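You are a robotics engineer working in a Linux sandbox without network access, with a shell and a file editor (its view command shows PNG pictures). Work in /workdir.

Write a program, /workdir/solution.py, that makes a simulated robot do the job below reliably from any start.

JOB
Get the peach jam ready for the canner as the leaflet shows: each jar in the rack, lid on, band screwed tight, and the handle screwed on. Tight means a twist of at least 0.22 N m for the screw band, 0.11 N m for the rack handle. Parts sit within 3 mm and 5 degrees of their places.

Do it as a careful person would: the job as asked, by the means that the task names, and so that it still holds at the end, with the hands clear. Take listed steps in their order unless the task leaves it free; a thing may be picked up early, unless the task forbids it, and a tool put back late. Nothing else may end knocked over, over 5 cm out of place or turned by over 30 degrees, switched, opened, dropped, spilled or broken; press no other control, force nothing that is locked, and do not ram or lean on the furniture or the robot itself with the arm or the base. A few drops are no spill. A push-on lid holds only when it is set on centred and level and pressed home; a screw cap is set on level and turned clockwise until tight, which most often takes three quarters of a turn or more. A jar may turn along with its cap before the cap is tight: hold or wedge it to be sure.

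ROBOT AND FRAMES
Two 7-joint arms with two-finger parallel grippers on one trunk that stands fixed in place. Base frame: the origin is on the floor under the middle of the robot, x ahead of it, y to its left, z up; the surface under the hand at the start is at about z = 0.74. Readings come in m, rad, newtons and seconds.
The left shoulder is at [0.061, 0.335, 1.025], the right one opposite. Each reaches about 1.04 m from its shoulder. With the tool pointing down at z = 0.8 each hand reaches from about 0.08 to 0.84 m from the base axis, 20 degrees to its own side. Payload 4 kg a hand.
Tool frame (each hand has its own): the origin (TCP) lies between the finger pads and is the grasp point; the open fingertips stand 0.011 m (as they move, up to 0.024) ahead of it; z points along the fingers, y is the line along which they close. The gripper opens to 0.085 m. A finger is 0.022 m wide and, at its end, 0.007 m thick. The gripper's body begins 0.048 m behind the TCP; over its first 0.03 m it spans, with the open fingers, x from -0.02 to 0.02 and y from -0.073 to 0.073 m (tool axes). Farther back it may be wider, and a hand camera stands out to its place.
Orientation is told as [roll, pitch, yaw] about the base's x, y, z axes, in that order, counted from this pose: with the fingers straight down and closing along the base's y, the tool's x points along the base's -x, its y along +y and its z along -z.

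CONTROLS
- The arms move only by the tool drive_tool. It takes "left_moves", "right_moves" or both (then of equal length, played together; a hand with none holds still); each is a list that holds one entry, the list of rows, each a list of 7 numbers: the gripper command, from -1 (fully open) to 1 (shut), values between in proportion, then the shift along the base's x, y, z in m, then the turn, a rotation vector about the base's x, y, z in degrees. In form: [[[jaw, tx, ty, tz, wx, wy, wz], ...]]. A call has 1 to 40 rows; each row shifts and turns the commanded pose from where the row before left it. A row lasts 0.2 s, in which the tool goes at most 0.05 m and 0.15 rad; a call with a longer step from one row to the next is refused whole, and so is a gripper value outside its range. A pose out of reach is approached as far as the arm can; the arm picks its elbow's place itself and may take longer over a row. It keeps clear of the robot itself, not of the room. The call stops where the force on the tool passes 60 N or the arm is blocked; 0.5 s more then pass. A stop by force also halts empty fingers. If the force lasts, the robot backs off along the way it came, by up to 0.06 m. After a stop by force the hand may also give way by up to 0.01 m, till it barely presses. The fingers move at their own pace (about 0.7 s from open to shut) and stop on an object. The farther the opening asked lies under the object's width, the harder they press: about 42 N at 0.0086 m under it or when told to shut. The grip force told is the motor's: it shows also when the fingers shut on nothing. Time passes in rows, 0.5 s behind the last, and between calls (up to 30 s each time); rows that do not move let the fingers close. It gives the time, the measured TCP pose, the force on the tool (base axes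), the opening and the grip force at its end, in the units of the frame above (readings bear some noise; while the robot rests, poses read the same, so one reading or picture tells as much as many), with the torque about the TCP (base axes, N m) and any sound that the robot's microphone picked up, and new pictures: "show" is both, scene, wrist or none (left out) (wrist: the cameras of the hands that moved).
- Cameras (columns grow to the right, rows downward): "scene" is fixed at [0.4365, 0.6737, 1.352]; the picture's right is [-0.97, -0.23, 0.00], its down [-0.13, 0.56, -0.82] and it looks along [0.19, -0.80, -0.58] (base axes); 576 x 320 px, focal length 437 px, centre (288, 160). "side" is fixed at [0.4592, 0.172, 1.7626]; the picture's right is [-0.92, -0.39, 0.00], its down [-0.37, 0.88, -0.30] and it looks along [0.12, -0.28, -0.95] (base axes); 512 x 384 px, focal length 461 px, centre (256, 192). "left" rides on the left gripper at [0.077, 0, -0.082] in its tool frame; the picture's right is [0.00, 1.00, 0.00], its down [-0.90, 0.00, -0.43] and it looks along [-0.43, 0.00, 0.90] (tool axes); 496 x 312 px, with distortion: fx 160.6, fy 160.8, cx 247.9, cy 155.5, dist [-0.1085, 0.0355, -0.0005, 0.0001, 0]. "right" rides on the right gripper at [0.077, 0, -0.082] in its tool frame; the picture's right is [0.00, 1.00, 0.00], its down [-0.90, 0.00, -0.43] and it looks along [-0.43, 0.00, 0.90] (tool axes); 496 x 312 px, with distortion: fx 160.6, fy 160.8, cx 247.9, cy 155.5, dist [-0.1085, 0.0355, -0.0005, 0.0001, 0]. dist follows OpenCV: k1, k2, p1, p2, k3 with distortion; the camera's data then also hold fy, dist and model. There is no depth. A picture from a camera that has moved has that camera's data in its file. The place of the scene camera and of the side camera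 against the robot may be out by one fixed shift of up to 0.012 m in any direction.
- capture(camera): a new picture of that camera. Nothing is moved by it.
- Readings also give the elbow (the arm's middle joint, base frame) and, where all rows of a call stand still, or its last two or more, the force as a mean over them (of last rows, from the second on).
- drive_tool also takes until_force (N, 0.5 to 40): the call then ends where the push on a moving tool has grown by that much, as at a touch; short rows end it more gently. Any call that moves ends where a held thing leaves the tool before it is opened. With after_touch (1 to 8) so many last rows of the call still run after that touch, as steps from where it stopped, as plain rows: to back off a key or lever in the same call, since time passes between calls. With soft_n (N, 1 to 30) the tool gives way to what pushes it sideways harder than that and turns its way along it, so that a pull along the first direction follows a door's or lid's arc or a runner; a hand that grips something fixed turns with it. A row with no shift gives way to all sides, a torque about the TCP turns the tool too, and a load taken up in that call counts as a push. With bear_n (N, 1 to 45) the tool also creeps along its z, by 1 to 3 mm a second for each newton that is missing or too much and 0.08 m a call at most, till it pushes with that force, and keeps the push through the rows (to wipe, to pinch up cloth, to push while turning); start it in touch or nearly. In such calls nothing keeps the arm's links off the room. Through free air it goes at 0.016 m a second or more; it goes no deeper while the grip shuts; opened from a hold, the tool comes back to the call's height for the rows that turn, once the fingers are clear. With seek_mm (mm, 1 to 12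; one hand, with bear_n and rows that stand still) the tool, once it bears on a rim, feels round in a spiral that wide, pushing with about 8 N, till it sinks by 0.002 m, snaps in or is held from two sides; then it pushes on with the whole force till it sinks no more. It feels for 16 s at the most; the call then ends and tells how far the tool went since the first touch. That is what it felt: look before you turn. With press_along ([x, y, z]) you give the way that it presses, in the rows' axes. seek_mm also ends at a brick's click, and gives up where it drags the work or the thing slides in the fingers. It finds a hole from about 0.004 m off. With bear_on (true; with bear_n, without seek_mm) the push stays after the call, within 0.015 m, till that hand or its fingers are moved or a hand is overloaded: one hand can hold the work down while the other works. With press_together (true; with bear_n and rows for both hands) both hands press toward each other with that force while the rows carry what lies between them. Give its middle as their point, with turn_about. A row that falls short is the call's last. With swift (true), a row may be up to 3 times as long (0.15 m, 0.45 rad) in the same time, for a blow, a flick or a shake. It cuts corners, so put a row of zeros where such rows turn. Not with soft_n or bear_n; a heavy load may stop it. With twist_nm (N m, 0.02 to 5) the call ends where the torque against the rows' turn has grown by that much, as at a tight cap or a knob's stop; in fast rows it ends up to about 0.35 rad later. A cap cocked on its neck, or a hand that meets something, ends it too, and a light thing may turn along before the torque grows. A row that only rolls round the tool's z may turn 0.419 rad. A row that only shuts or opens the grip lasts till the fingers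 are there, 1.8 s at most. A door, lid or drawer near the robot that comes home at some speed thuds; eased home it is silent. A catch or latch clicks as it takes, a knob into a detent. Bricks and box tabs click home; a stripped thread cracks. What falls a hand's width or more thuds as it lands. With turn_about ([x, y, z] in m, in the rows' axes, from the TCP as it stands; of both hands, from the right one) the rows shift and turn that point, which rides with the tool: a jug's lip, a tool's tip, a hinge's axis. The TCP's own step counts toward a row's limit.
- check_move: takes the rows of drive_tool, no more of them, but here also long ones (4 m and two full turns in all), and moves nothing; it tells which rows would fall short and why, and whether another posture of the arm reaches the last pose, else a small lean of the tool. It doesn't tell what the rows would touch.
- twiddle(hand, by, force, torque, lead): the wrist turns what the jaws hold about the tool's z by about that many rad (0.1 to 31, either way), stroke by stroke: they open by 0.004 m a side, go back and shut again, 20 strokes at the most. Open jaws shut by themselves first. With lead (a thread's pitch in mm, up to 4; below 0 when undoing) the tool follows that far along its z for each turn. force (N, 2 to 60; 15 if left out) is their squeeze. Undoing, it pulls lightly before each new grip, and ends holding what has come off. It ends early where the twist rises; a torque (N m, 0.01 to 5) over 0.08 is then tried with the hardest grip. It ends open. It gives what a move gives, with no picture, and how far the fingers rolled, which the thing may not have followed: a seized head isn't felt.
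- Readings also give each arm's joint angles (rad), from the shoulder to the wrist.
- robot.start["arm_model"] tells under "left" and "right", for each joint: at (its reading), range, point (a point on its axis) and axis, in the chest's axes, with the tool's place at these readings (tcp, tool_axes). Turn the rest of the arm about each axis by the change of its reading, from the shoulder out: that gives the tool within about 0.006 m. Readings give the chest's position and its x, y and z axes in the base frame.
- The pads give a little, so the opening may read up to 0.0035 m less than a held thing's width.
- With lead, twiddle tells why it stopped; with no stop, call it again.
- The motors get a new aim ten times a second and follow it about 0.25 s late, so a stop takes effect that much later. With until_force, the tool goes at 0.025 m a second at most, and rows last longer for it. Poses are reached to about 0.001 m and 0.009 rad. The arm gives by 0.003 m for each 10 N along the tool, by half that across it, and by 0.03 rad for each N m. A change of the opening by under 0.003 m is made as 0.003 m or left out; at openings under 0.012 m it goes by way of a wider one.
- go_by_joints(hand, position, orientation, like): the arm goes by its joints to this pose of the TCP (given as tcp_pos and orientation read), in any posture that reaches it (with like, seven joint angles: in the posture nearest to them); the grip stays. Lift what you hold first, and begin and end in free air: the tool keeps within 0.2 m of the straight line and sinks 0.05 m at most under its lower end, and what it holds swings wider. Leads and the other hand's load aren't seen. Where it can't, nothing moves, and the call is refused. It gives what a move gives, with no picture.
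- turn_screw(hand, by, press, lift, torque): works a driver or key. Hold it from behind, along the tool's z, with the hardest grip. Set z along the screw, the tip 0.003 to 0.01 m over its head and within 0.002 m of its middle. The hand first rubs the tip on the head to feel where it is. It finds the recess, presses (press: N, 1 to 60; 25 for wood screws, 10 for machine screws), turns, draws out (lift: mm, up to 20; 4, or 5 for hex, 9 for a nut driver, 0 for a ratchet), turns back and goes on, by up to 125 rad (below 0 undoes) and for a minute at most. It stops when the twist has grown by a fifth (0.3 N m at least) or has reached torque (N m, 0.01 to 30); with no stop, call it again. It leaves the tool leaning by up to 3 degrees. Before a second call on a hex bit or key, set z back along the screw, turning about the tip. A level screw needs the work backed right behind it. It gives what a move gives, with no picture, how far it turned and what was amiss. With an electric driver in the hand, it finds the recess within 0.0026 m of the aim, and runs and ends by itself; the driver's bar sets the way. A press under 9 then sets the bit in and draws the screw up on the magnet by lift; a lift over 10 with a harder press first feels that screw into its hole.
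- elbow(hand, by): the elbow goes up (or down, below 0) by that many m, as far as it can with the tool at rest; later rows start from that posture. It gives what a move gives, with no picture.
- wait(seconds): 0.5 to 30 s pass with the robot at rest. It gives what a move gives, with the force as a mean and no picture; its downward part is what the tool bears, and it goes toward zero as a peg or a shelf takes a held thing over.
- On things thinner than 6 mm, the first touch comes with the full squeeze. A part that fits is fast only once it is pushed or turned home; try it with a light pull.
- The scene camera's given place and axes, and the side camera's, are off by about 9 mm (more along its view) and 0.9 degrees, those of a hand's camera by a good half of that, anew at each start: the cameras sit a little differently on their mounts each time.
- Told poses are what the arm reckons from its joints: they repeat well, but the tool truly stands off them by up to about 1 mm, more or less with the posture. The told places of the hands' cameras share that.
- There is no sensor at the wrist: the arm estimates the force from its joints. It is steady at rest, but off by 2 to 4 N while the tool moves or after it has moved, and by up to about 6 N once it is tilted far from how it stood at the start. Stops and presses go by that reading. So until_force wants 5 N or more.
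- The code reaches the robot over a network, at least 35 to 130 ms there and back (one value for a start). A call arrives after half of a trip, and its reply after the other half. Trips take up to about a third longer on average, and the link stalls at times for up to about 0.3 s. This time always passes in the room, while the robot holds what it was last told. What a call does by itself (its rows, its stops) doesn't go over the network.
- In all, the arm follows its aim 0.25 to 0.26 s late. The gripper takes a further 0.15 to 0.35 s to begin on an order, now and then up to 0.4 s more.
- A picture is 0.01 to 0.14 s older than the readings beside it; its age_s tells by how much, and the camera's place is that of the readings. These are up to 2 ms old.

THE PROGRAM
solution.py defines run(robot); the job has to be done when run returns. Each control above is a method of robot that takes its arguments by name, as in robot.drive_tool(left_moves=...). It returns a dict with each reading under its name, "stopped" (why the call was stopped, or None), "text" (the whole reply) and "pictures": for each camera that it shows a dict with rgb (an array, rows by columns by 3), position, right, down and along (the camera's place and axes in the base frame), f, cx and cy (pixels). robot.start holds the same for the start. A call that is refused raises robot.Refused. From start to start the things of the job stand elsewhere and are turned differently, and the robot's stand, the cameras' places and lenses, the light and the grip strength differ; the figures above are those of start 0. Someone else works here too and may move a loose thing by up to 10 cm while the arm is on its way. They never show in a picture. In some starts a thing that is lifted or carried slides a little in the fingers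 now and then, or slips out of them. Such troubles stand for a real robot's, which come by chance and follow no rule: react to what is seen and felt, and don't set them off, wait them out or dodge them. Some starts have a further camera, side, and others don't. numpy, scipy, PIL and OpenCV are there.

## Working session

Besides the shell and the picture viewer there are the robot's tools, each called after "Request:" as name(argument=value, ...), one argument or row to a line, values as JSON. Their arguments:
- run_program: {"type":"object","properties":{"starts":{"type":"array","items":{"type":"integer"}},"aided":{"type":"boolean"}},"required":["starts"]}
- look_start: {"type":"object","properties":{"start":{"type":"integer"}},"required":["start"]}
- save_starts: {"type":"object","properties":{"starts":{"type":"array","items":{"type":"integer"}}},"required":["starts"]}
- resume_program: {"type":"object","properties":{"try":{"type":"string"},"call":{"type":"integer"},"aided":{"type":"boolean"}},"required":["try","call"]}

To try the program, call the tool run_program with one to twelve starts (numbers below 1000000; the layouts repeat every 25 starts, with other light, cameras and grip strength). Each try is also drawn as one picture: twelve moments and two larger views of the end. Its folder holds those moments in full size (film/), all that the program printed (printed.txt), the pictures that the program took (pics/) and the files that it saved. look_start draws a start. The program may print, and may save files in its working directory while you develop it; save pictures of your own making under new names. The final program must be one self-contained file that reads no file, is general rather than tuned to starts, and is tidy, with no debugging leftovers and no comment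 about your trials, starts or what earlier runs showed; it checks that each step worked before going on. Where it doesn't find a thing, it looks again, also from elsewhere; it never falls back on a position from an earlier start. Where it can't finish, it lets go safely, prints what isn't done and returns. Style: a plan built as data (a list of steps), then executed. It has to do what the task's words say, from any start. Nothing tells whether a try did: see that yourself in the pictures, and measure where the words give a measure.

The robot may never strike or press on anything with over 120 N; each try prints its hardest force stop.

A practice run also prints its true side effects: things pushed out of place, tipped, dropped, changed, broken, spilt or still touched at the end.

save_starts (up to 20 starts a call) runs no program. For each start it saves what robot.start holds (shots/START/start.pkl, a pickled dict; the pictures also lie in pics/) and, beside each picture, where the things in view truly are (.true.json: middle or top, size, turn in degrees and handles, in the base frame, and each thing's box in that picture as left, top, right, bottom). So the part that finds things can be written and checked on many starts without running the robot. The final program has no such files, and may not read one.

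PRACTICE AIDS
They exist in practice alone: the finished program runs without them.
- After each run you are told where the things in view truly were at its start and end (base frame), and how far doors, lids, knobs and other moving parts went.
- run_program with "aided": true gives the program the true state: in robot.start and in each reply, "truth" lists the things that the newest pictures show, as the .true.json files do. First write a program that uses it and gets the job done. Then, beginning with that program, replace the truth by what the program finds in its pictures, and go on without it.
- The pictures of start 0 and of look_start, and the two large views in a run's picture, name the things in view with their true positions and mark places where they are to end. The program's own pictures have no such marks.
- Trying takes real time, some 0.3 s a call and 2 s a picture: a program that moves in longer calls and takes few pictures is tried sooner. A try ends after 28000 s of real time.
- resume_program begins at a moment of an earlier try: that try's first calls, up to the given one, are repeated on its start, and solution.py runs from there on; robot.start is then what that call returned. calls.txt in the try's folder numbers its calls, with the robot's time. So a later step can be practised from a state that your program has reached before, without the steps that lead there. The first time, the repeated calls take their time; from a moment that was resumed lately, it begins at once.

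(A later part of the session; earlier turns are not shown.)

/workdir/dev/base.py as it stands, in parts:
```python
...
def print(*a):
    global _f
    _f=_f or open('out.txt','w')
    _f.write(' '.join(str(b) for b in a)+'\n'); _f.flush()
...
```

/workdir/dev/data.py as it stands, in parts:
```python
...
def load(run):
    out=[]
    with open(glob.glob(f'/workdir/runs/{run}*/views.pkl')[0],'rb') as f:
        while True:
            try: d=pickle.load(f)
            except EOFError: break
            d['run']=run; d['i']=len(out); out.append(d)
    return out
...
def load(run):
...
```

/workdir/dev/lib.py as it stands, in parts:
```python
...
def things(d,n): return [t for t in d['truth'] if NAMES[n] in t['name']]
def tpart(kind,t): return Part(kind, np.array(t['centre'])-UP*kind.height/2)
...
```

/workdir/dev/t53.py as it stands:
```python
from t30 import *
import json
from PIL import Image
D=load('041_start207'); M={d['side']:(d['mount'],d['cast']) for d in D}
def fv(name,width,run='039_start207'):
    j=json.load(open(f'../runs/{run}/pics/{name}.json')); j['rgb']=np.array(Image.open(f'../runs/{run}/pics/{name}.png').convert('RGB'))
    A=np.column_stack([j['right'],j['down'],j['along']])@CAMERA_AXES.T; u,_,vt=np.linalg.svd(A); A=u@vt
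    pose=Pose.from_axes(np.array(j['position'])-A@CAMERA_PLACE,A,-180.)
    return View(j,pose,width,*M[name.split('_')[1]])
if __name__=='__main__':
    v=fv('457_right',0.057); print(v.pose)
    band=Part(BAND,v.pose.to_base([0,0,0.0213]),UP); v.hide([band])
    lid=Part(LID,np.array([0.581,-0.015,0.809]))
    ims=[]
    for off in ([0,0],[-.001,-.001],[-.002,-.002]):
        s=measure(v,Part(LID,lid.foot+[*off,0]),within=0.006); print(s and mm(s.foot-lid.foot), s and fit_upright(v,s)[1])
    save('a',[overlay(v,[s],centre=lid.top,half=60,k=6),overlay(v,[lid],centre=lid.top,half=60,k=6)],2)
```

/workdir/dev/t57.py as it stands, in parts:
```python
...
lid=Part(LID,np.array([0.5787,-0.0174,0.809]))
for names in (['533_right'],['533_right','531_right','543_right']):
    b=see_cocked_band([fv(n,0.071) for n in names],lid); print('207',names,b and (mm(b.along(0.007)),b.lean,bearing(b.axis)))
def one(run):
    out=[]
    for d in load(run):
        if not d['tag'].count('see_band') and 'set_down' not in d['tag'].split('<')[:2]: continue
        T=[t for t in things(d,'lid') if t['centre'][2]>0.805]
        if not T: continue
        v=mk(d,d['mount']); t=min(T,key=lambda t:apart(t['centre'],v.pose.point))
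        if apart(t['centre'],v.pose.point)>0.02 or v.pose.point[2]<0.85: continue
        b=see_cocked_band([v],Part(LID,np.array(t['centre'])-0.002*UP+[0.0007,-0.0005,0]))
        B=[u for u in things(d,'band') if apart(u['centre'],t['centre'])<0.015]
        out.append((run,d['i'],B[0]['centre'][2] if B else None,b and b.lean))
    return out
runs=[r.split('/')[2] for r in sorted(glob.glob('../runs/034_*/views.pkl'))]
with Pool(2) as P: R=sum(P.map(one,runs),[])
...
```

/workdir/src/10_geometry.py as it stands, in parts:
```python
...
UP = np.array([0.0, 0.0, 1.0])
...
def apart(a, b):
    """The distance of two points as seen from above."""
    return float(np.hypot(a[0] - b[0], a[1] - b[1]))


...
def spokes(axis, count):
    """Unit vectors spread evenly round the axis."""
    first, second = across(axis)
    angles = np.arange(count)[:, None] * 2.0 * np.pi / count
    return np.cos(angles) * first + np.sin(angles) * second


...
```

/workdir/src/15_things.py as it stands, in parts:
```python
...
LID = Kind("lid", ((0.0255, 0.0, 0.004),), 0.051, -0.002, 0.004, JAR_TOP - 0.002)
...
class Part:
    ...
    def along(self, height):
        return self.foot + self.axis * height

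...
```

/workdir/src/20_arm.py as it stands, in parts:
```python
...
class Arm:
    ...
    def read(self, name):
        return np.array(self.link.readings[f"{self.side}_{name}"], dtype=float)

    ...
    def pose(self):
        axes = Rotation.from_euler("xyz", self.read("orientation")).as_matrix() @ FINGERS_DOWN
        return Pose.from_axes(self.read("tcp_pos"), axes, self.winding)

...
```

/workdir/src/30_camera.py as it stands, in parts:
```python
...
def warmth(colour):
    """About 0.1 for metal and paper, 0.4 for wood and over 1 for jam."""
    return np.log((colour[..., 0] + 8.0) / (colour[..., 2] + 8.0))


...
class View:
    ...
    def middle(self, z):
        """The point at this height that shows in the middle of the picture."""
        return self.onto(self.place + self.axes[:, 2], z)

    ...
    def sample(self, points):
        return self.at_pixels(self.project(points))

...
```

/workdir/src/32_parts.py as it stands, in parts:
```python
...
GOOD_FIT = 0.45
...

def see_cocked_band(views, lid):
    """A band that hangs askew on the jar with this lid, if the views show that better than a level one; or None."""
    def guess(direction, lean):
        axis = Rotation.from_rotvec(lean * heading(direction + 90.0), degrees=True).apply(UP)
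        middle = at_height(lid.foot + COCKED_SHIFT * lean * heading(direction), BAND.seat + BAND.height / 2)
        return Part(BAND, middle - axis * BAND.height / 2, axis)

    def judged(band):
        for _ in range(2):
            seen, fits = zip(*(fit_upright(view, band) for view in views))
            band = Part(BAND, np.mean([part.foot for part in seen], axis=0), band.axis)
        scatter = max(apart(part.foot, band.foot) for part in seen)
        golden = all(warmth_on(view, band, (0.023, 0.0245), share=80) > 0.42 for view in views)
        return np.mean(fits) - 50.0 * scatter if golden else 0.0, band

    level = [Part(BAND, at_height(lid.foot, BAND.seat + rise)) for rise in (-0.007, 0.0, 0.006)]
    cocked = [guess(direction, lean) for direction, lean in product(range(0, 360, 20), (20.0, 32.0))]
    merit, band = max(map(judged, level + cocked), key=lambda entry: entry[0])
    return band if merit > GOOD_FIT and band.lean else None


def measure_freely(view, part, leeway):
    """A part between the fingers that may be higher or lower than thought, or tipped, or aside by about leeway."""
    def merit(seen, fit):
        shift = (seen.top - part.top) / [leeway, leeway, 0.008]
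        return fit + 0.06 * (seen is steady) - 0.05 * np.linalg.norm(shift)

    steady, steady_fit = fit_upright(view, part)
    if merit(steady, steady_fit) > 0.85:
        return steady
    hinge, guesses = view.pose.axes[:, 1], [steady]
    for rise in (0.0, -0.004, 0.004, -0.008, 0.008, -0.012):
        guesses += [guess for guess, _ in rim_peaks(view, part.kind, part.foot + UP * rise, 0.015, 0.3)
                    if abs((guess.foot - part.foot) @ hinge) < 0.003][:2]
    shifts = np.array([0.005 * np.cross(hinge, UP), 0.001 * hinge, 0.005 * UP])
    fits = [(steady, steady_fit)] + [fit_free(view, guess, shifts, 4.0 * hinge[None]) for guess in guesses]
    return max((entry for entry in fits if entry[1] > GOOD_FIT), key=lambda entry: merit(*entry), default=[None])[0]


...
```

```bash
cd /workdir/dev; cat > t58.py <<'EOF'
from t53 import *
from multiprocessing import Pool
G=see_cocked_band.__globals__; s=open('../src/32_parts.py').read(); a=s.index('def see_cocked_band'); b=s.index('def measure_freely')
exec(s[a:b].replace('return band if merit > GOOD_FIT and band.lean else None','return merit, band'),G); scb=G['see_cocked_band']
def ring(v,b):
    c,cl=v.sample(np.array([b.along(0.014)+r*spokes(b.axis,32) for r in (0.023,0.0245)])); c=c[cl]; w=warmth(c)
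    return round(float(((w>0.42)&(c[:,1]>0.66*c[:,0])).mean()),2)
def rep(V,lid):
    m,b=scb(V,lid); return round(m,2),round(b.lean),[ring(v,b) for v in V]
lid=Part(LID,np.array([0.5787,-0.0174,0.809]))
print('207',rep([fv(n,0.071) for n in ['533_right','531_right','543_right']],lid))
D=load('044_start207')
for i in (5,23,51,64,94):
    t=min(things(D[i],'lid'),key=lambda t:apart(t['centre'],mk(D[i+1]).middle(0.812))); print(i,rep([mk(d,d['mount']) for d in D[i:i+3]],tpart(LID,t)))
def one(run):
    out=[]
    for d in load(run):
        if 'set_down' not in d['tag'].split('<')[:2] or ' lid ' not in d['step']: continue
        T=[t for t in things(d,'lid') if t['centre'][2]>0.805]
        if not T: continue
        v=mk(d,d['mount']); t=min(T,key=lambda t:apart(t['centre'],v.pose.point))
        if apart(t['centre'],v.pose.point)>0.02 or v.pose.point[2]<0.85: continue
        out.append(rep([v],Part(LID,np.array(t['centre'])-0.002*UP+[0.0007,-0.0005,0])))
    return out
runs=[r.split('/')[2] for r in sorted(glob.glob('../runs/034_*/views.pkl'))]
with Pool(2) as P: R=sum(P.map(one,runs),[])
print(sorted([r for r in R if r[1]],reverse=True)[:12])
EOF
time OMP_NUM_THREADS=1 OPENBLAS_NUM_THREADS=1 python3 t58.py
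```

```text
207 (np.float64(0.5), 20, [1.0, 1.0, 1.0])
5 (0.0, 0, [0.0, 0.0, 0.0])
23 (np.float64(0.61), 32, [0.98, 0.69, 0.66])
51 (np.float64(0.64), 32, [0.8, 1.0, 1.0])
64 (np.float64(0.63), 32, [0.8, 1.0, 1.0])
94 (np.float64(0.58), 20, [0.91, 1.0, 0.67])
[(np.float64(0.58), 20, [0.16]), (np.float64(0.55), 20, [0.17]), (np.float64(0.51), 20, [0.16]), (np.float64(0.46), 20, [0.14]), (np.float64(0.45), 32, [0.05]), (np.float64(0.43), 32, [0.17]), (np.float64(0.43), 32, [0.12]), (np.float64(0.43), 20, [0.19]), (np.float64(0.43), 20, [0.09]), (np.float64(0.42), 20, [0.2]), (np.float64(0.42), 20, [0.06]), (np.float64(0.41), 20, [0.09])]
real	1m7.937s
user	1m30.678s
sys	0m0.372s
```

```bash
cd /workdir && ls && wc -l src/* && cat build.sh && grep -n "see_cocked_band" -r src
```

```text
build.sh
dev
mont.py
pics
runs
shots
solution.py
src
src_bak27
src_bak32
src_bak33
src_bak34
src_bak39
start0
v
   249 src/10_geometry.py
   229 src/15_things.py
   191 src/20_arm.py
   288 src/30_camera.py
   333 src/32_parts.py
    71 src/34_toppled.py
   180 src/40_bench.py
   259 src/50_steps.py
   186 src/52_bands.py
   146 src/53_lying.py
   210 src/54_handle.py
    58 src/60_run.py
  2400 total
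#!/bin/bash
cd /workdir
case $1 in
 dev) cat src/[1-6]*.py dev/devtools.py dev/devhooks.py > solution.py;;
 final) cat src/[1-6]*.py > solution.py;;
esac
python3 -c "import runpy;runpy.run_path('/workdir/solution.py')"; rm -f out.txt
src/32_parts.py:202:def see_cocked_band(views, lid):
src/50_steps.py:229:        return see_cocked_band(views, lid)
```

```bash
cd /workdir && cat src/32_parts.py
```

```text
# ---------------------------------------------------------------------------
# Seeing the board and the leaflet
# ---------------------------------------------------------------------------

def square_outline(half, yaw):
    """Points on the sides of a level square round the origin, and the outward normals there."""
    steps = np.linspace(-0.92, 0.92, 40)[:, None] * half
    sides = [yaw + 90.0 * k for k in range(4)]
    return (np.vstack([half * heading(side) + steps * heading(side + 90.0) for side in sides]),
            np.repeat([heading(side) for side in sides], len(steps), axis=0))


def see_board(view):
    """The likeliest place of the board in a picture from above, by its square rim; and how plainly it shows."""
    plan = Plan(view, view.middle(BOARD_RIM), 0.2 + Board.HALF, 0.0025)
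    grain = plan.grain(0.003)
    support, centre, yaw = plan.best((yaw, plan.support(grain, *square_outline(Board.HALF, yaw)))
                                     for yaw in np.arange(-45.0, 45.0, 2.5))[0]

    def outline(x):
        points, normals = square_outline(Board.HALF + x[3], yaw + x[2])
        return centre + [x[0], x[1], 0.0] + points, np.cross(UP, normals)

    x, fit = snap(view, outline, np.array([0.005, 0.005, 2.0, 0.001]), (2.0, 1.5))
    return Board(centre + [x[0], x[1], 0.0], yaw + x[2]), (support + fit) / 2


def find_leaflet(views, rack):
    """The leaflet behind the rack, by its lower edge: a long line with wood before it and paper behind; or None."""
    paper = 0.0
    for view in views:
        plan = Plan(view, at_height(rack.centre + [0.15, 0.0, 0.0], TABLE), 0.15 + LEAFLET_HALF, 0.003)
        white = (warmth(plan.rgb) < 0.28) & (plan.rgb.mean(axis=2) > 0.7 * np.median(view.rgb))
        paper = paper + np.where(white, 1.0, -1.0) * plan.clear
    steps = np.linspace(-LEAFLET_HALF, LEAFLET_HALF, 140)[:, None]
    depths = np.array([-0.012, -0.008, -0.003, 0.003, 0.006, 0.009])

    def score(facing):
        offsets = np.vstack([depth * heading(facing) + steps * heading(facing + 90.0) for depth in depths])
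        return correlate(np.sign(paper), plan.stencil(offsets, np.repeat(np.sign(depths), len(steps))))

    support, middle, facing = plan.best((facing, score(facing)) for facing in np.arange(-30.0, 31.0, 1.0))[0]
    return leaflet_solid(middle, facing) if support > 0.5 else None


# ---------------------------------------------------------------------------
# Seeing round parts that stand upright
# ---------------------------------------------------------------------------

# The circles that show on each kind, as (radius, height over the foot, degrees of arc round the far side).
RIMS = {JAR: ((0.0215, 0.0535, 360.0),),
        LID: ((0.0256, 0.003, 360.0),),
        BAND: ((0.0208, 0.014, 360.0), (0.0275, 0.0135, 220.0)),
        HANDLE: ((0.0155, 0.111, 360.0),)}
JAM_BOTTOM = (-0.0244, 0.005, 140.0)    # a radius below 0 stands for the near side
LID_DISH = (0.019, 0.003, 360.0)
COCKED_SHIFT = 0.00025    # how far a band that hangs askew is off its jar's axis, for each degree
GOOD_FIT = 0.45
FAINT_FIT = 0.3


def rims_shown(view, part):
    distance, from_above = np.linalg.norm(part.foot - view.place), apart(part.foot, view.place) < 0.04
    if part.kind is JAR and distance < 0.18 and not from_above:
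        return RIMS[JAR] + (JAM_BOTTOM,)
    if part.kind is LID and distance < 0.15 and from_above:
        return RIMS[LID] + (LID_DISH,)
    return RIMS[part.kind]


def rim_outline(view, part, rims, swell=0.0):
    """Points on these circles of a part, and the tangents there."""
    away = unit(np.cross(part.axis, np.cross(part.foot - view.place, part.axis)))
    points, tangents = [], []
    for radius, height, arc in rims:
        angles = np.radians(np.arange(2.5 - arc / 2, arc / 2, 5.0))[:, None]
        out = np.cos(angles) * away + np.sin(angles) * np.cross(part.axis, away)
        points.append(part.along(height) + (radius + swell) * out)
        tangents.append(np.cross(part.axis, out))
    return np.vstack(points), np.vstack(tangents)


def rim_peaks(view, kind, foot, reach, least):
    """Upright parts that may stand within reach of a foot and level with it, each with its support."""
    middle = foot + UP * RIMS[kind][0][1]
    pixel = min(np.linalg.norm(middle - view.place) / view.lens[0], 0.0018)
    plan = Plan(view, middle, reach + 0.032, max(0.5 * pixel, reach / 250.0))
    out = spokes(UP, 180)
    score = plan.support(plan.grain(0.8 * pixel), np.vstack([radius * out for radius, _, _ in RIMS[kind]]),
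                         np.vstack([out for _ in RIMS[kind]]))
    return [(Part(kind, at_height(place, foot[2])), support)
            for place, support in plan.peaks(score, least, 0.004) if apart(place, foot) < reach]


def fit_upright(view, part):
    """An upright part of known height, fitted to the edges near it; and how well it fits."""
    def moved(x):
        return Part(part.kind, part.foot + [x[0], x[1], 0.0], part.axis)

    rims, leeway = rims_shown(view, part), np.array([0.005, 0.005, 0.0001])
    x, fit = snap(view, lambda x: rim_outline(view, moved(x), rims, x[2]), leeway, (1.5, 1.2))
    return moved(x), fit


def nudged(part, pivot, shift, turn):
    """The part after a shift, and a turn about the point at this height on its axis."""
    axis = Rotation.from_rotvec(turn, degrees=True).apply(part.axis)
    return Part(part.kind, part.along(pivot) + shift - axis * pivot, axis)


def fit_free(view, part, shifts, turns):
    """A part that may have slid or tipped, fitted to the edges near it; and how well it fits.

    The shifts and turns are the ways in which it may be off, each as long as is to be expected.
    """
    def moved(x):
        return nudged(part, part.kind.height, x[:len(shifts)] @ shifts, x[len(shifts):] @ turns)

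    rims, leeway = rims_shown(view, part), np.ones(len(shifts) + len(turns))
    x, fit = snap(view, lambda x: rim_outline(view, moved(x), rims), leeway, (2.0, 1.5, 1.2))
    return moved(x), fit


def looks_like(view, part):
    """Whether the part is in clear view, with the colours of its kind inside, on and round its rim."""
    radius, height, _ = RIMS[part.kind][0]
    tones = []
    for shares, least in (((0.2, 0.45, 0.7), 0.95), ((1.1, 1.2), 0.7), ((1.55, 1.7), 0.4)):
        circles = np.array([part.along(height) + radius * share * spokes(UP, 32) for share in shares])
        colours, clear = view.sample(circles)
        if clear.mean() < least:
            return False
        tones.append((np.median(warmth(colours[clear])), np.median(colours[clear])))
    (inner_warmth, inner_light), (rim_warmth, rim_light), (outer_warmth, outer_light) = tones
    jam = inner_warmth > 0.85 and inner_light > 30.0
    bare = inner_warmth < 0.3 and outer_warmth > inner_warmth + 0.12
    return {JAR: jam,
            LID: bare and inner_light > 0.65 * outer_light,
            HANDLE: bare and inner_light < 0.75 * outer_light,
            BAND: not jam and not bare and (rim_warmth > 0.5 or rim_light > 1.2 * inner_light)}[part.kind]


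def see_upright(view, scene, around, reach):
    """The loose parts that stand within reach of a place, each with how plainly it shows."""
    sightings = []
    for kind, level in ((JAR, TRAY_FLOOR), (LID, PEG_TOP - 0.006), (BAND, TRAY_FLOOR), (HANDLE, TRAY_FLOOR)):
        height = RIMS[kind][0][1]
        if view.place[2] < level + height + 0.06:
            continue
        for part, support in rim_peaks(view, kind, at_height(around, level), reach, 0.5)[:16]:
            rest = scene.rest_for(kind, part.foot)
            part.foot = at_height(view.onto(part.along(height), rest + height), rest)
            if scene.is_open_table(part.foot) and angle_between(view.place - part.top, UP) < 55.0:
                part, fit = fit_upright(view, part)
                if support + fit > 1.15 and looks_like(view, part):
                    sightings.append((part, (support + fit) / 2))
    return sightings


def take_stock(sightings, scene, least):
    """Fill the scene with the most credible of the sightings, as far as parts are missing there."""
    def credit(part, plainness):
        agreeing = sum(other.kind is part.kind and np.linalg.norm(other.top - part.top) < 0.008
                       for other, _ in sightings if other is not part)
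        return plainness + 0.1 * min(agreeing, 2) - 0.12 * scene.is_unusual(part)

    scene.strays = []
    scene.loose = [part for part in scene.loose if apart(part.foot, scene.rack.centre) < Rack.RADIUS]
    for part, plainness in sorted(sightings, key=lambda sighting: -credit(*sighting)):
        if credit(part, plainness) > least and scene.missing(part.kind) > 0 and not scene.loose_near(part):
            scene.loose.append(part)


def warmth_on(view, part, radii, share=50):
    """The warmth that this share (in per cent) of some circles on a part's top stays under."""
    height = RIMS[part.kind][0][1]
    colours, clear = view.sample(np.array([part.along(height) + radius * spokes(UP, 32) for radius in radii]))
    return float(np.percentile(warmth(colours[clear]), share)) if clear.any() else np.nan


def is_there(view, part, fit):
    """Whether a part that fits so well is really there: it needs its jam, its bare face or its golden ring too."""
    face = warmth_on(view, part, (0.004, 0.01, 0.015))
    if part.kind is LID:
        return fit > FAINT_FIT and face < 0.37
    if part.kind is BAND:
        over_jam = face > 0.6 and part.foot[2] > RING_TOP
        return fit > GOOD_FIT and not over_jam and warmth_on(view, part, (0.023, 0.0245), share=80) > 0.42
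    return fit > GOOD_FIT and (part.kind is HANDLE or face > 0.6)


def measure(view, part, within=0.004):
    """A part that should be about here, as the picture shows it; or None."""
    guesses = [part] + [guess for guess, _ in rim_peaks(view, part.kind, part.foot, within, 0.3)]
    seen, fit = max((fit_upright(view, guess) for guess in guesses),
                    key=lambda entry: entry[1] - 20.0 * apart(entry[0].foot, part.foot))
    return seen if is_there(view, seen, fit) and apart(seen.foot, part.foot) < within else None


def see_cocked_band(views, lid):
    """A band that hangs askew on the jar with this lid, if the views show that better than a level one; or None."""
    def guess(direction, lean):
        axis = Rotation.from_rotvec(lean * heading(direction + 90.0), degrees=True).apply(UP)
        middle = at_height(lid.foot + COCKED_SHIFT * lean * heading(direction), BAND.seat + BAND.height / 2)
        return Part(BAND, middle - axis * BAND.height / 2, axis)

    def judged(band):
        for _ in range(2):
            seen, fits = zip(*(fit_upright(view, band) for view in views))
            band = Part(BAND, np.mean([part.foot for part in seen], axis=0), band.axis)
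        scatter = max(apart(part.foot, band.foot) for part in seen)
        golden = all(warmth_on(view, band, (0.023, 0.0245), share=80) > 0.42 for view in views)
        return np.mean(fits) - 50.0 * scatter if golden else 0.0, band

    level = [Part(BAND, at_height(lid.foot, BAND.seat + rise)) for rise in (-0.007, 0.0, 0.006)]
    cocked = [guess(direction, lean) for direction, lean in product(range(0, 360, 20), (20.0, 32.0))]
    merit, band = max(map(judged, level + cocked), key=lambda entry: entry[0])
    return band if merit > GOOD_FIT and band.lean else None


def measure_freely(view, part, leeway):
    """A part between the fingers that may be higher or lower than thought, or tipped, or aside by about leeway."""
    def merit(seen, fit):
        shift = (seen.top - part.top) / [leeway, leeway, 0.008]
        return fit + 0.06 * (seen is steady) - 0.05 * np.linalg.norm(shift)

    steady, steady_fit = fit_upright(view, part)
    if merit(steady, steady_fit) > 0.85:
        return steady
    hinge, guesses = view.pose.axes[:, 1], [steady]
    for rise in (0.0, -0.004, 0.004, -0.008, 0.008, -0.012):
        guesses += [guess for guess, _ in rim_peaks(view, part.kind, part.foot + UP * rise, 0.015, 0.3)
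                    if abs((guess.foot - part.foot) @ hinge) < 0.003][:2]
    shifts = np.array([0.005 * np.cross(hinge, UP), 0.001 * hinge, 0.005 * UP])
    fits = [(steady, steady_fit)] + [fit_free(view, guess, shifts, 4.0 * hinge[None]) for guess in guesses]
    return max((entry for entry in fits if entry[1] > GOOD_FIT), key=lambda entry: merit(*entry), default=[None])[0]


# ---------------------------------------------------------------------------
# Seeing the handle
# ---------------------------------------------------------------------------

KNOB_MIDDLE = 0.105


def handle_outline(view, handle):
    """Points on the handle's outline and the tangents there: the sides of its pieces, and the rims of both ends."""
    points, tangents = [], []
    for radius, low, high in HANDLE.profile:
        sight = handle.along((low + high) / 2) - view.place
        side = unit(np.cross(handle.axis, sight))
        heights = np.arange(low + 0.003, high - 0.002, 0.002)[:, None]
        for sign in (-1.0, 1.0):
            points.append(handle.along(heights) + sign * radius * side)
            tangents.append(np.tile(handle.axis, (len(heights), 1)))
        if radius > 0.008:
            onward = np.cross(side, handle.axis) * np.sign(-sight @ handle.axis)
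            angles = np.radians(np.arange(-80.0, 81.0, 10.0))[:, None]
            for height, sign in ((low, -1.0), (high, 1.0)):
                out = sign * np.cos(angles) * onward + np.sin(angles) * side
                points.append(handle.along(height) + (radius - 0.0005) * out)
                tangents.append(np.cross(handle.axis, out))
    return np.vstack(points), np.vstack(tangents)


def fit_handle(view, handle, shifts, turns):
    """As fit_free, for the handle and those of its edges that the knob does not hide."""
    def moved(x):
        return nudged(handle, HANDLE.grip_height, x[:len(shifts)] @ shifts, x[len(shifts):] @ turns)

    points = handle_outline(view, handle)[0]
    off_knob = np.linalg.norm(np.cross(unit(points - view.place), handle.along(KNOB_MIDDLE) - view.place), axis=1)
    shown = (off_knob > 0.018) | ((points - handle.foot) @ handle.axis > KNOB_MIDDLE - 0.01)
    x, fit = snap(view, lambda x: [table[shown] for table in handle_outline(view, moved(x))],
                  np.ones(len(shifts) + len(turns)), (3.0, 2.0, 1.5))
    return moved(x), fit


def measure_lying_handle(view, handle, scene):
    """The handle that lies about here with each end on what is under it, and how well it fits."""
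    for _ in range(2):
        socket, knob = [view.onto(end, scene.floor_at(end) + radius)
                        for end, radius in ((handle.foot, 0.01), (handle.along(KNOB_MIDDLE), 0.016))]
        axis = unit(knob - socket)
        handle, fit = fit_handle(view, Part(HANDLE, knob - axis * KNOB_MIDDLE, axis),
                                 np.diag([0.005, 0.005, 0.0002]), np.diag([0.2, 0.2, 3.0]))
    return handle, fit


def shaft_support(view, handle):
    """The share of the shaft that shows as a strip of bare metal."""
    heights = np.linspace(0.004, 0.088, 22)[:, None]
    side = unit(np.cross(handle.axis, handle.foot - view.place))
    colours, clear = view.sample(np.array([handle.along(heights) + offset * side for offset in (0.0, -0.01, 0.01)]))
    middle, *sides = warmth(colours)
    return float((np.clip((np.minimum(*sides) - middle) / 0.12, 0.0, 1.0) * (middle > -0.2) * clear.all(axis=0)).mean())


def see_lying_handle(view, scene, around, reach):
    """Where the handle may lie within reach of a place, by its black knob and bare shaft; with how plainly it shows."""
    plan = Plan(view, at_height(around, TABLE + 0.016), reach + 0.03, 0.002)
    grey = plan.rgb.mean(axis=2)
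    dark = np.clip(2.0 - 2.0 * grey / (np.median(grey[plan.clear]) + 1.0), 0.0, 1.0)
    black = dark * (np.abs(warmth(plan.rgb) - 0.08) < 0.28) * plan.clear
    axes = [unit(heading(angle) + UP * 0.06) for angle in range(0, 360, 2)]
    sightings = []
    for spot, _ in plan.peaks(plan.blurred(black, 0.006) - plan.blurred(black, 0.02), 0.13, 0.008)[:16]:
        if scene.is_open_table(spot, margin=0.0):
            knob = view.onto(spot, scene.floor_at(spot) + 0.016)
            guess = max((Part(HANDLE, knob - axis * KNOB_MIDDLE, axis) for axis in axes),
                        key=lambda guess: shaft_support(view, guess))
            if shaft_support(view, guess) > 0.4:
                handle, fit = measure_lying_handle(view, guess, scene)
                if fit > GOOD_FIT and shaft_support(view, handle) > 0.65:
                    sightings.append((handle, fit + 0.3 * shaft_support(view, handle)))
    return sightings


def locate_handle(view, handle, scene):
    """The loose handle that should be about here, as a close picture shows it; or None."""
    if handle.lean < 20.0:
        return measure(view, handle, within=0.012)
    seen, fit = measure_lying_handle(view, handle, scene)
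    sightings = see_lying_handle(view, scene, handle.along(KNOB_MIDDLE), 0.05)
    if fit > 0.35 and shaft_support(view, seen) > 0.8:
        sightings.append((seen, fit + 0.3 * shaft_support(view, seen)))
    return max(sightings, key=lambda sighting: sighting[1])[0] if sightings else None


def see_loose(view, scene, around, reach):
    return see_upright(view, scene, around, reach) + see_lying_handle(view, scene, around, reach)
```

```bash
cd /workdir && cat dev/t58.py; echo ------; cat dev/t57.py; echo -----; cat dev/t53.py | head -40; echo ----; cat src/50_steps.py
```

```text
from t53 import *
from multiprocessing import Pool
G=see_cocked_band.__globals__; s=open('../src/32_parts.py').read(); a=s.index('def see_cocked_band'); b=s.index('def measure_freely')
exec(s[a:b].replace('return band if merit > GOOD_FIT and band.lean else None','return merit, band'),G); scb=G['see_cocked_band']
def ring(v,b):
    c,cl=v.sample(np.array([b.along(0.014)+r*spokes(b.axis,32) for r in (0.023,0.0245)])); c=c[cl]; w=warmth(c)
    return round(float(((w>0.42)&(c[:,1]>0.66*c[:,0])).mean()),2)
def rep(V,lid):
    m,b=scb(V,lid); return round(m,2),round(b.lean),[ring(v,b) for v in V]
lid=Part(LID,np.array([0.5787,-0.0174,0.809]))
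print('207',rep([fv(n,0.071) for n in ['533_right','531_right','543_right']],lid))
D=load('044_start207')
for i in (5,23,51,64,94):
    t=min(things(D[i],'lid'),key=lambda t:apart(t['centre'],mk(D[i+1]).middle(0.812))); print(i,rep([mk(d,d['mount']) for d in D[i:i+3]],tpart(LID,t)))
def one(run):
    out=[]
    for d in load(run):
        if 'set_down' not in d['tag'].split('<')[:2] or ' lid ' not in d['step']: continue
        T=[t for t in things(d,'lid') if t['centre'][2]>0.805]
        if not T: continue
        v=mk(d,d['mount']); t=min(T,key=lambda t:apart(t['centre'],v.pose.point))
        if apart(t['centre'],v.pose.point)>0.02 or v.pose.point[2]<0.85: continue
        out.append(rep([v],Part(LID,np.array(t['centre'])-0.002*UP+[0.0007,-0.0005,0])))
    return out
runs=[r.split('/')[2] for r in sorted(glob.glob('../runs/034_*/views.pkl'))]
with Pool(2) as P: R=sum(P.map(one,runs),[])
print(sorted([r for r in R if r[1]],reverse=True)[:12])
------
from t53 import *
import sys
from multiprocessing import Pool
lid=Part(LID,np.array([0.5787,-0.0174,0.809]))
for names in (['533_right'],['533_right','531_right','543_right']):
    b=see_cocked_band([fv(n,0.071) for n in names],lid); print('207',names,b and (mm(b.along(0.007)),b.lean,bearing(b.axis)))
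def one(run):
    out=[]
    for d in load(run):
        if not d['tag'].count('see_band') and 'set_down' not in d['tag'].split('<')[:2]: continue
        T=[t for t in things(d,'lid') if t['centre'][2]>0.805]
        if not T: continue
        v=mk(d,d['mount']); t=min(T,key=lambda t:apart(t['centre'],v.pose.point))
        if apart(t['centre'],v.pose.point)>0.02 or v.pose.point[2]<0.85: continue
        b=see_cocked_band([v],Part(LID,np.array(t['centre'])-0.002*UP+[0.0007,-0.0005,0]))
        B=[u for u in things(d,'band') if apart(u['centre'],t['centre'])<0.015]
        out.append((run,d['i'],B[0]['centre'][2] if B else None,b and b.lean))
    return out
runs=[r.split('/')[2] for r in sorted(glob.glob('../runs/034_*/views.pkl'))]
with Pool(2) as P: R=sum(P.map(one,runs),[])
import collections
print(collections.Counter((r[2],r[3]) for r in R))
-----
from t30 import *
import json
from PIL import Image
D=load('041_start207'); M={d['side']:(d['mount'],d['cast']) for d in D}
def fv(name,width,run='039_start207'):
    j=json.load(open(f'../runs/{run}/pics/{name}.json')); j['rgb']=np.array(Image.open(f'../runs/{run}/pics/{name}.png').convert('RGB'))
    A=np.column_stack([j['right'],j['down'],j['along']])@CAMERA_AXES.T; u,_,vt=np.linalg.svd(A); A=u@vt
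    pose=Pose.from_axes(np.array(j['position'])-A@CAMERA_PLACE,A,-180.)
    return View(j,pose,width,*M[name.split('_')[1]])
if __name__=='__main__':
    v=fv('457_right',0.057); print(v.pose)
    band=Part(BAND,v.pose.to_base([0,0,0.0213]),UP); v.hide([band])
    lid=Part(LID,np.array([0.581,-0.015,0.809]))
    ims=[]
    for off in ([0,0],[-.001,-.001],[-.002,-.002]):
        s=measure(v,Part(LID,lid.foot+[*off,0]),within=0.006); print(s and mm(s.foot-lid.foot), s and fit_upright(v,s)[1])
    save('a',[overlay(v,[s],centre=lid.top,half=60,k=6),overlay(v,[lid],centre=lid.top,half=60,k=6)],2)
----


# ---------------------------------------------------------------------------
# Bringing jars, lids and bands to their places
# ---------------------------------------------------------------------------

LAYERS = (JAR, LID, BAND)
TILTS = (0.0, -9.0, -17.0, -24.0, -30.0, -36.0)
EASY_REACH = 0.63
RACK_PULL = 0.036
LIFT = 0.035
WELL_SET = {JAR: 0.0045, LID: 0.0035, BAND: 0.007}
SIDE_SLIP = {JAR: 0.0007, LID: 0.0015, BAND: 0.003}    # how far a held part is likely to slide sideways
AIMS = ((0.0, 0.0), (0.0, 0.0), (0.0, 0.0013), (0.0, -0.0013), (-0.0013, 0.0), (0.0013, 0.0))
LOOKOUTS = ((0.065, 0.0), (0.08, 25.0), (0.08, -25.0))    # how far beside a seat, and how far round it


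def corner_drop(tilt):
    """How far a fingertip's lower corner hangs under its middle."""
    return FINGER_HALF_WIDTH * np.sin(np.radians(abs(tilt)))


def grasp_of(part, yaw, tilt, floor=TABLE):
    """The pose in which the fingers take an upright part by its sides."""
    tips = max(part.foot[2] + part.kind.grip_height, floor + 0.0015 + corner_drop(tilt))
    return Pose.putting([0.0, 0.0, tips_ahead(part.kind.width)], at_height(part.foot, tips), yaw, tilt)


class Stacking(Bench):

    def pick_pose(self, arm, part, tilt, least):
        """The best pose with this tilt in which the fingers stand round an upright part; or None."""
        scene = self.scene
        poses = [grasp_of(part, yaw, tilt, scene.floor_at(part.foot)) for yaw in arm.yaws]
        poses = [pose for pose in poses if abs(pose.axes[:, 1] @ part.axis) < 0.06]
        under = [stack[-1] for stack in scene.stacks if stack and apart(stack[-1].foot, part.foot) < 0.015]
        near_yaw = 180.0 * arm.sign + self.variation if self.variation else arm.pose.yaw
        return self.best_pose(arm, poses, part.kind.opening, scene.solids(but=[part, *under]), near_yaw, least)

    def seat_of(self, kind, slot):
        stack = self.scene.stacks[slot]
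        return at_height(stack[-1].foot if stack else self.scene.rack.ring(slot), kind.seat)

    def place_pose(self, arm, held, slot, near_yaw, least, spare):
        """The best pose that sets a held part in its place, in reach even if it tips by spare degrees; or None."""
        poses = [held.upright_at(self.seat_of(held.kind, slot), yaw) for yaw in arm.yaws]
        poses = [pose for pose in poses if arm.reaches(pose.tipped(spare).raised(LOOK_HEIGHT))]
        solids = self.scene.solids(but=self.scene.stacks[slot])
        return self.best_pose(arm, poses, held.kind.opening, solids, near_yaw, least)

    def plan_fetch(self, parts, slot):
        """An arm, one of the parts and a grasp of it, with which the part can also be set in its place."""
        for (least, spare), part in product(((0.004, 3.0), (0.0015, 2.0), (0.0015, 0.0)), parts):
            for arm, tilt in product(self.arms_for(part.foot), TILTS):
                pose = self.pick_pose(arm, part, tilt, least)
                if pose and self.place_pose(arm, part.in_tool(pose), slot, pose.yaw, least, spare):
                    return arm, part, pose
        raise Trouble(f"no hand can bring a {parts[0].kind.name} to its place")

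    @staticmethod
    def reach_round(arm, part, start, pose):
        """Bring the open fingers round a part, from start to pose."""
        arm.go_exactly(start)
        if arm.feel(pose, pace=0.004) > 0.003:
            raise Trouble(f"the fingers met something on their way round the {part.kind.name}")

    @staticmethod
    def close_on(arm, kind, width=None, firmly=False):
        width = width or kind.width
        arm.grip(0.0 if firmly else width - kind.squeeze)
        if not arm.holds(width):
            raise Trouble(f"the fingers did not close on the {kind.name}")

    def take_hold(self, arm, part, width):
        """Shut the fingers on a part, which centres it between them."""
        self.close_on(arm, part.kind, width)
        arm.taken_at, arm.load, arm.load_width = arm.pose, part.in_tool(arm.pose), width
        if abs(arm.load.axis[1]) < 0.5:
            arm.load.foot[1] = arm.load.axis[1] = 0.0

    def take(self, arm, part, width):
        self.take_hold(arm, part, width)
        self.scene.loose.remove(part)
        arm.go(arm.pose.raised(LIFT))

    def draw_rack(self):
        """Draw a far rack a little nearer by its stud, so that both hands get round it."""
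        scene = self.scene
        pull = np.array([-min(scene.rack.centre[0] - EASY_REACH, RACK_PULL), 0.0, 0.0])
        loose = np.vstack([part.points() for part in scene.loose] + [UP])
        while pull[0] < 0.0 and Rack(scene.rack.centre + pull, 0.0).disc().gap(loose) < 0.004:
            pull[0] += 0.005
        if pull[0] > -0.008:
            return
        stud = Part(STUD, at_height(scene.rack.centre, STUD.seat))
        grasps = ((arm, self.pick_pose(arm, stud, tilt, 0.002)) for arm in self.arms_for(stud.foot) for tilt in TILTS)
        arm, pose = next(((arm, pose) for arm, pose in grasps if pose), (None, None))
        if arm is None:
            raise Trouble("no hand gets at the rack's stud")
        self.use(arm).opening = MAX_OPENING
        self.see_rack(self.look_from(arm, pose.raised(LOOK_HEIGHT)))
        pose = pose.shifted(at_height(scene.rack.centre - stud.foot, 0.0))
        arm.opening = STUD.opening
        self.reach_round(arm, stud, pose.raised(0.02), pose)
        self.close_on(arm, STUD)
        arm.follow(between(arm.pose, pose.shifted(pull), shift=0.008))
        arm.grip(STUD.opening)
        scene.move_rack(Rack(scene.rack.centre + pull, scene.rack.yaw))
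        arm.go(arm.pose.raised(LOOK_HEIGHT))
        arm.grip(MAX_OPENING)
        self.see_rack(self.look(arm))

    def see_part(self, arm, part, pose):
        """Measure a loose part from this pose over it, or else from another side."""
        self.use(arm).opening = part.kind.opening
        for turn in (0.0, np.copysign(50.0, arm.sign * MIDDLE_YAW - pose.yaw)):
            view = self.look_from(arm, pose.turned(float(turn), part.foot))
            seen = measure(view, part, within=0.012)
            if seen:
                part.foot = seen.foot
                return self.note_neighbours(view, part)
        raise Trouble(f"the {part.kind.name} is not where it was")

    def pick(self, kind, slot):
        """Take up a part of this kind. Tells which arm has it."""
        parts = [part for part in self.scene.parts(kind) if part not in self.scene.toppled()]
        parts.sort(key=lambda part: (self.scene.is_open_table(part.foot), part.foot[0]))
        if not parts:
            raise Trouble(f"no upright {kind.name} is to be seen")
        arm, part, pose = self.plan_fetch(parts, slot)
        for _ in range(3):
            looker, expected = arm, part.foot
            self.see_part(arm, part, pose.raised(LOOK_HEIGHT))
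            arm, part, pose = self.plan_fetch([part], slot)
            if arm is looker and apart(expected, part.foot) < 0.005:
                break
        self.use(arm).opening = kind.opening
        over = pose.raised(part.top[2] + 0.012 - part.foot[2] - max(kind.grip_height, 0.0))
        if abs(pose.yaw - arm.pose.yaw) > 15.0 or apart(pose.point, arm.pose.point) > 0.01:
            self.travel(arm, over)
        self.reach_round(arm, part, over, pose)
        seen = measure_freely(self.look(arm), part, leeway=0.005)
        if seen is None or apart(seen.foot, part.foot) > 0.006:
            raise Trouble(f"the {kind.name} is not between the fingers")
        part.foot = at_height(seen.foot, part.foot[2])
        self.take(arm, part, kind.width)
        return arm

    def see_seat(self, arm, slot, pose, aside, turn):
        """Look past the held part at what it is to stand on. Tells whether that was seen."""
        stack = self.scene.stacks[slot]
        lookout = pose.shifted(aside * heading(pose.yaw)).raised(JAR_TOP + 0.025 - arm.load.kind.seat)
        view = self.look_from(arm, lookout.turned(turn, self.seat_of(JAR, slot)))
        view.hide([arm.load.in_base(view.pose)])
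        rack = track_rack(view, self.scene.rack)
        if rack:
            self.scene.move_rack(rack)
        under = measure(view, stack[-1], within=0.006) if stack else None
        for part in stack if under else ():
            part.foot = at_height(under.foot, part.foot[2])
        return bool(under if stack else rack)

    def line_up(self, arm, seat, yaw, gap):
        """Hold the load level over its seat and look whether it has slid. Tells the pose that seats it."""
        pose = arm.load.upright_at(seat, yaw)
        for _ in range(3):
            arm.go_exactly(pose.raised(gap))
            seen = measure_freely(self.look(arm), arm.load.in_base(arm.pose), SIDE_SLIP[arm.load.kind])
            arm.load = seen.in_tool(arm.pose) if seen else arm.load
            before, pose = pose, arm.load.upright_at(seat, yaw)
            if np.linalg.norm(pose.point - before.point) < 0.0015 and np.abs(pose.angles - before.angles).max() < 3.0:
                break
        arm.go_exactly(pose.raised(gap - 0.003))
        return pose

    def lower(self, arm, seat, pose):
        """Bring the load down onto its seat. Tells whether it sits there."""
        kind = arm.load.kind
        short = arm.feel(pose, beyond=0.005, force=5.0, pace=0.003)
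        if kind is BAND:
            arm.press()
            short = arm.pose.point[2] - pose.point[2]
        arm.check_load()
        if kind is JAR:
            return short < (RING_TOP - RACK_FLOOR) / 2
        seen = measure_freely(self.look(arm), Part(kind, seat), leeway=0.003)
        if -0.002 < short < 0.0015:
            return seen is None or seen.lean < 6.0
        return seen is not None and seen.lean < 6.0 and np.linalg.norm(seen.foot - seat) < 0.0018

    def seat_load(self, arm, seat, yaw, gap):
        """Lower the load from a gap over its seat, aiming a little differently each time, till it sits."""
        aims = (seat + spin(yaw) @ [*aim, 0.0] for aim in AIMS)
        return any(self.lower(arm, seat, self.line_up(arm, aim, yaw, gap)) for aim in aims)

    def bring_to_seat(self, arm, slot, pose):
        """Measure the seat and lower the load onto it, after a new look each time, till it sits. Tells the seat.

        A lid cannot jam, so it is left there even in doubt: the look that follows tells whether it sits.
        """
        kind, stack = arm.load.kind, self.scene.stacks[slot]
        gap = (stack[-1].top[2] if stack else RING_TOP) + 0.01 - kind.seat
        for lookout in LOOKOUTS:
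            if self.see_seat(arm, slot, pose, *lookout):
                seat = self.seat_of(kind, slot)
                self.travel(arm, arm.load.upright_at(seat, pose.yaw).raised(gap + 0.004))
                if self.seat_load(arm, seat, pose.yaw, gap) or kind is LID:
                    return seat
        raise Trouble(f"the {kind.name} finds no seat on the {stack[-1].kind.name if stack else 'rack'}")

    def set_down(self, arm, slot):
        kind, stack = arm.load.kind, self.scene.stacks[slot]
        pose = (self.place_pose(arm, arm.load, slot, arm.pose.yaw, least=0.0035, spare=5.0)
                or self.place_pose(arm, arm.load, slot, arm.pose.yaw, least=0.0005, spare=0.0))
        if pose is None:
            raise Trouble(f"there is no room to set the {kind.name} down")
        seat = self.bring_to_seat(arm, slot, pose)
        arm.release()
        views = [self.look(arm)]
        arm.go(arm.pose.raised(LOOK_HEIGHT))
        views.append(self.look(arm))
        seen = next(filter(None, (measure(view, Part(kind, seat), within=WELL_SET[kind]) for view in views)), None)
        if seen is None:
            raise Trouble(f"the {kind.name} does not sit in its place")
        stack.append(seen)

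    def find_cocked_band(self, arm, lid):
        views = [self.look_from(arm, looking_at(lid.top, yaw * arm.sign, 0.0, 0.17)) for yaw in (90.0, 180.0, 270.0)]
        return see_cocked_band(views, lid)

    def review(self, slot):
        """Look what stands in a place of the rack after a mishap there: a part may have come off or dropped in."""
        scene, stack = self.scene, self.scene.stacks[slot]
        arm = self.use(self.arms_for(scene.rack.ring(slot))[0])
        arm.opening = MAX_OPENING
        views = [self.look_from(arm, looking_at(self.seat_of(LID, slot), yaw * arm.sign, STRAIGHT_DOWN, 0.17))
                 for yaw in (190.0, 130.0)]
        likely = stack + [Part(kind, self.seat_of(kind, slot)) for kind in LAYERS[len(stack):len(stack) + 1]]
        sightings = [(view, measure(view, part, within=0.02)) for view, part in product(views, likely)]
        sightings = [(view, seen) for view, seen in sightings if seen]
        scene.loose = [part for part in scene.loose if apart(part.foot, scene.rack.ring(slot)) > 0.025]
        cocked = len(stack) > 1 and self.find_cocked_band(arm, stack[1])
        if cocked:
            scene.loose.append(cocked)
            del stack[2:]
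            return
        if not sightings:
            del stack[1:]
            return
        uppermost = max(sightings, key=lambda sighting: fit_upright(*sighting)[1])[1]
        in_place = apart(uppermost.foot, self.seat_of(uppermost.kind, slot)) < WELL_SET[uppermost.kind]
        del stack[LAYERS.index(uppermost.kind):]
        (stack if in_place else scene.loose).append(uppermost)

    def fill(self, slot, kind):
        """Build the stack in this place of the rack up to a part of this kind."""
        stack, self.slot_in_work = self.scene.stacks[slot], slot
        while len(stack) <= LAYERS.index(kind):
            self.set_down(self.pick(LAYERS[len(stack)], slot), slot)
```

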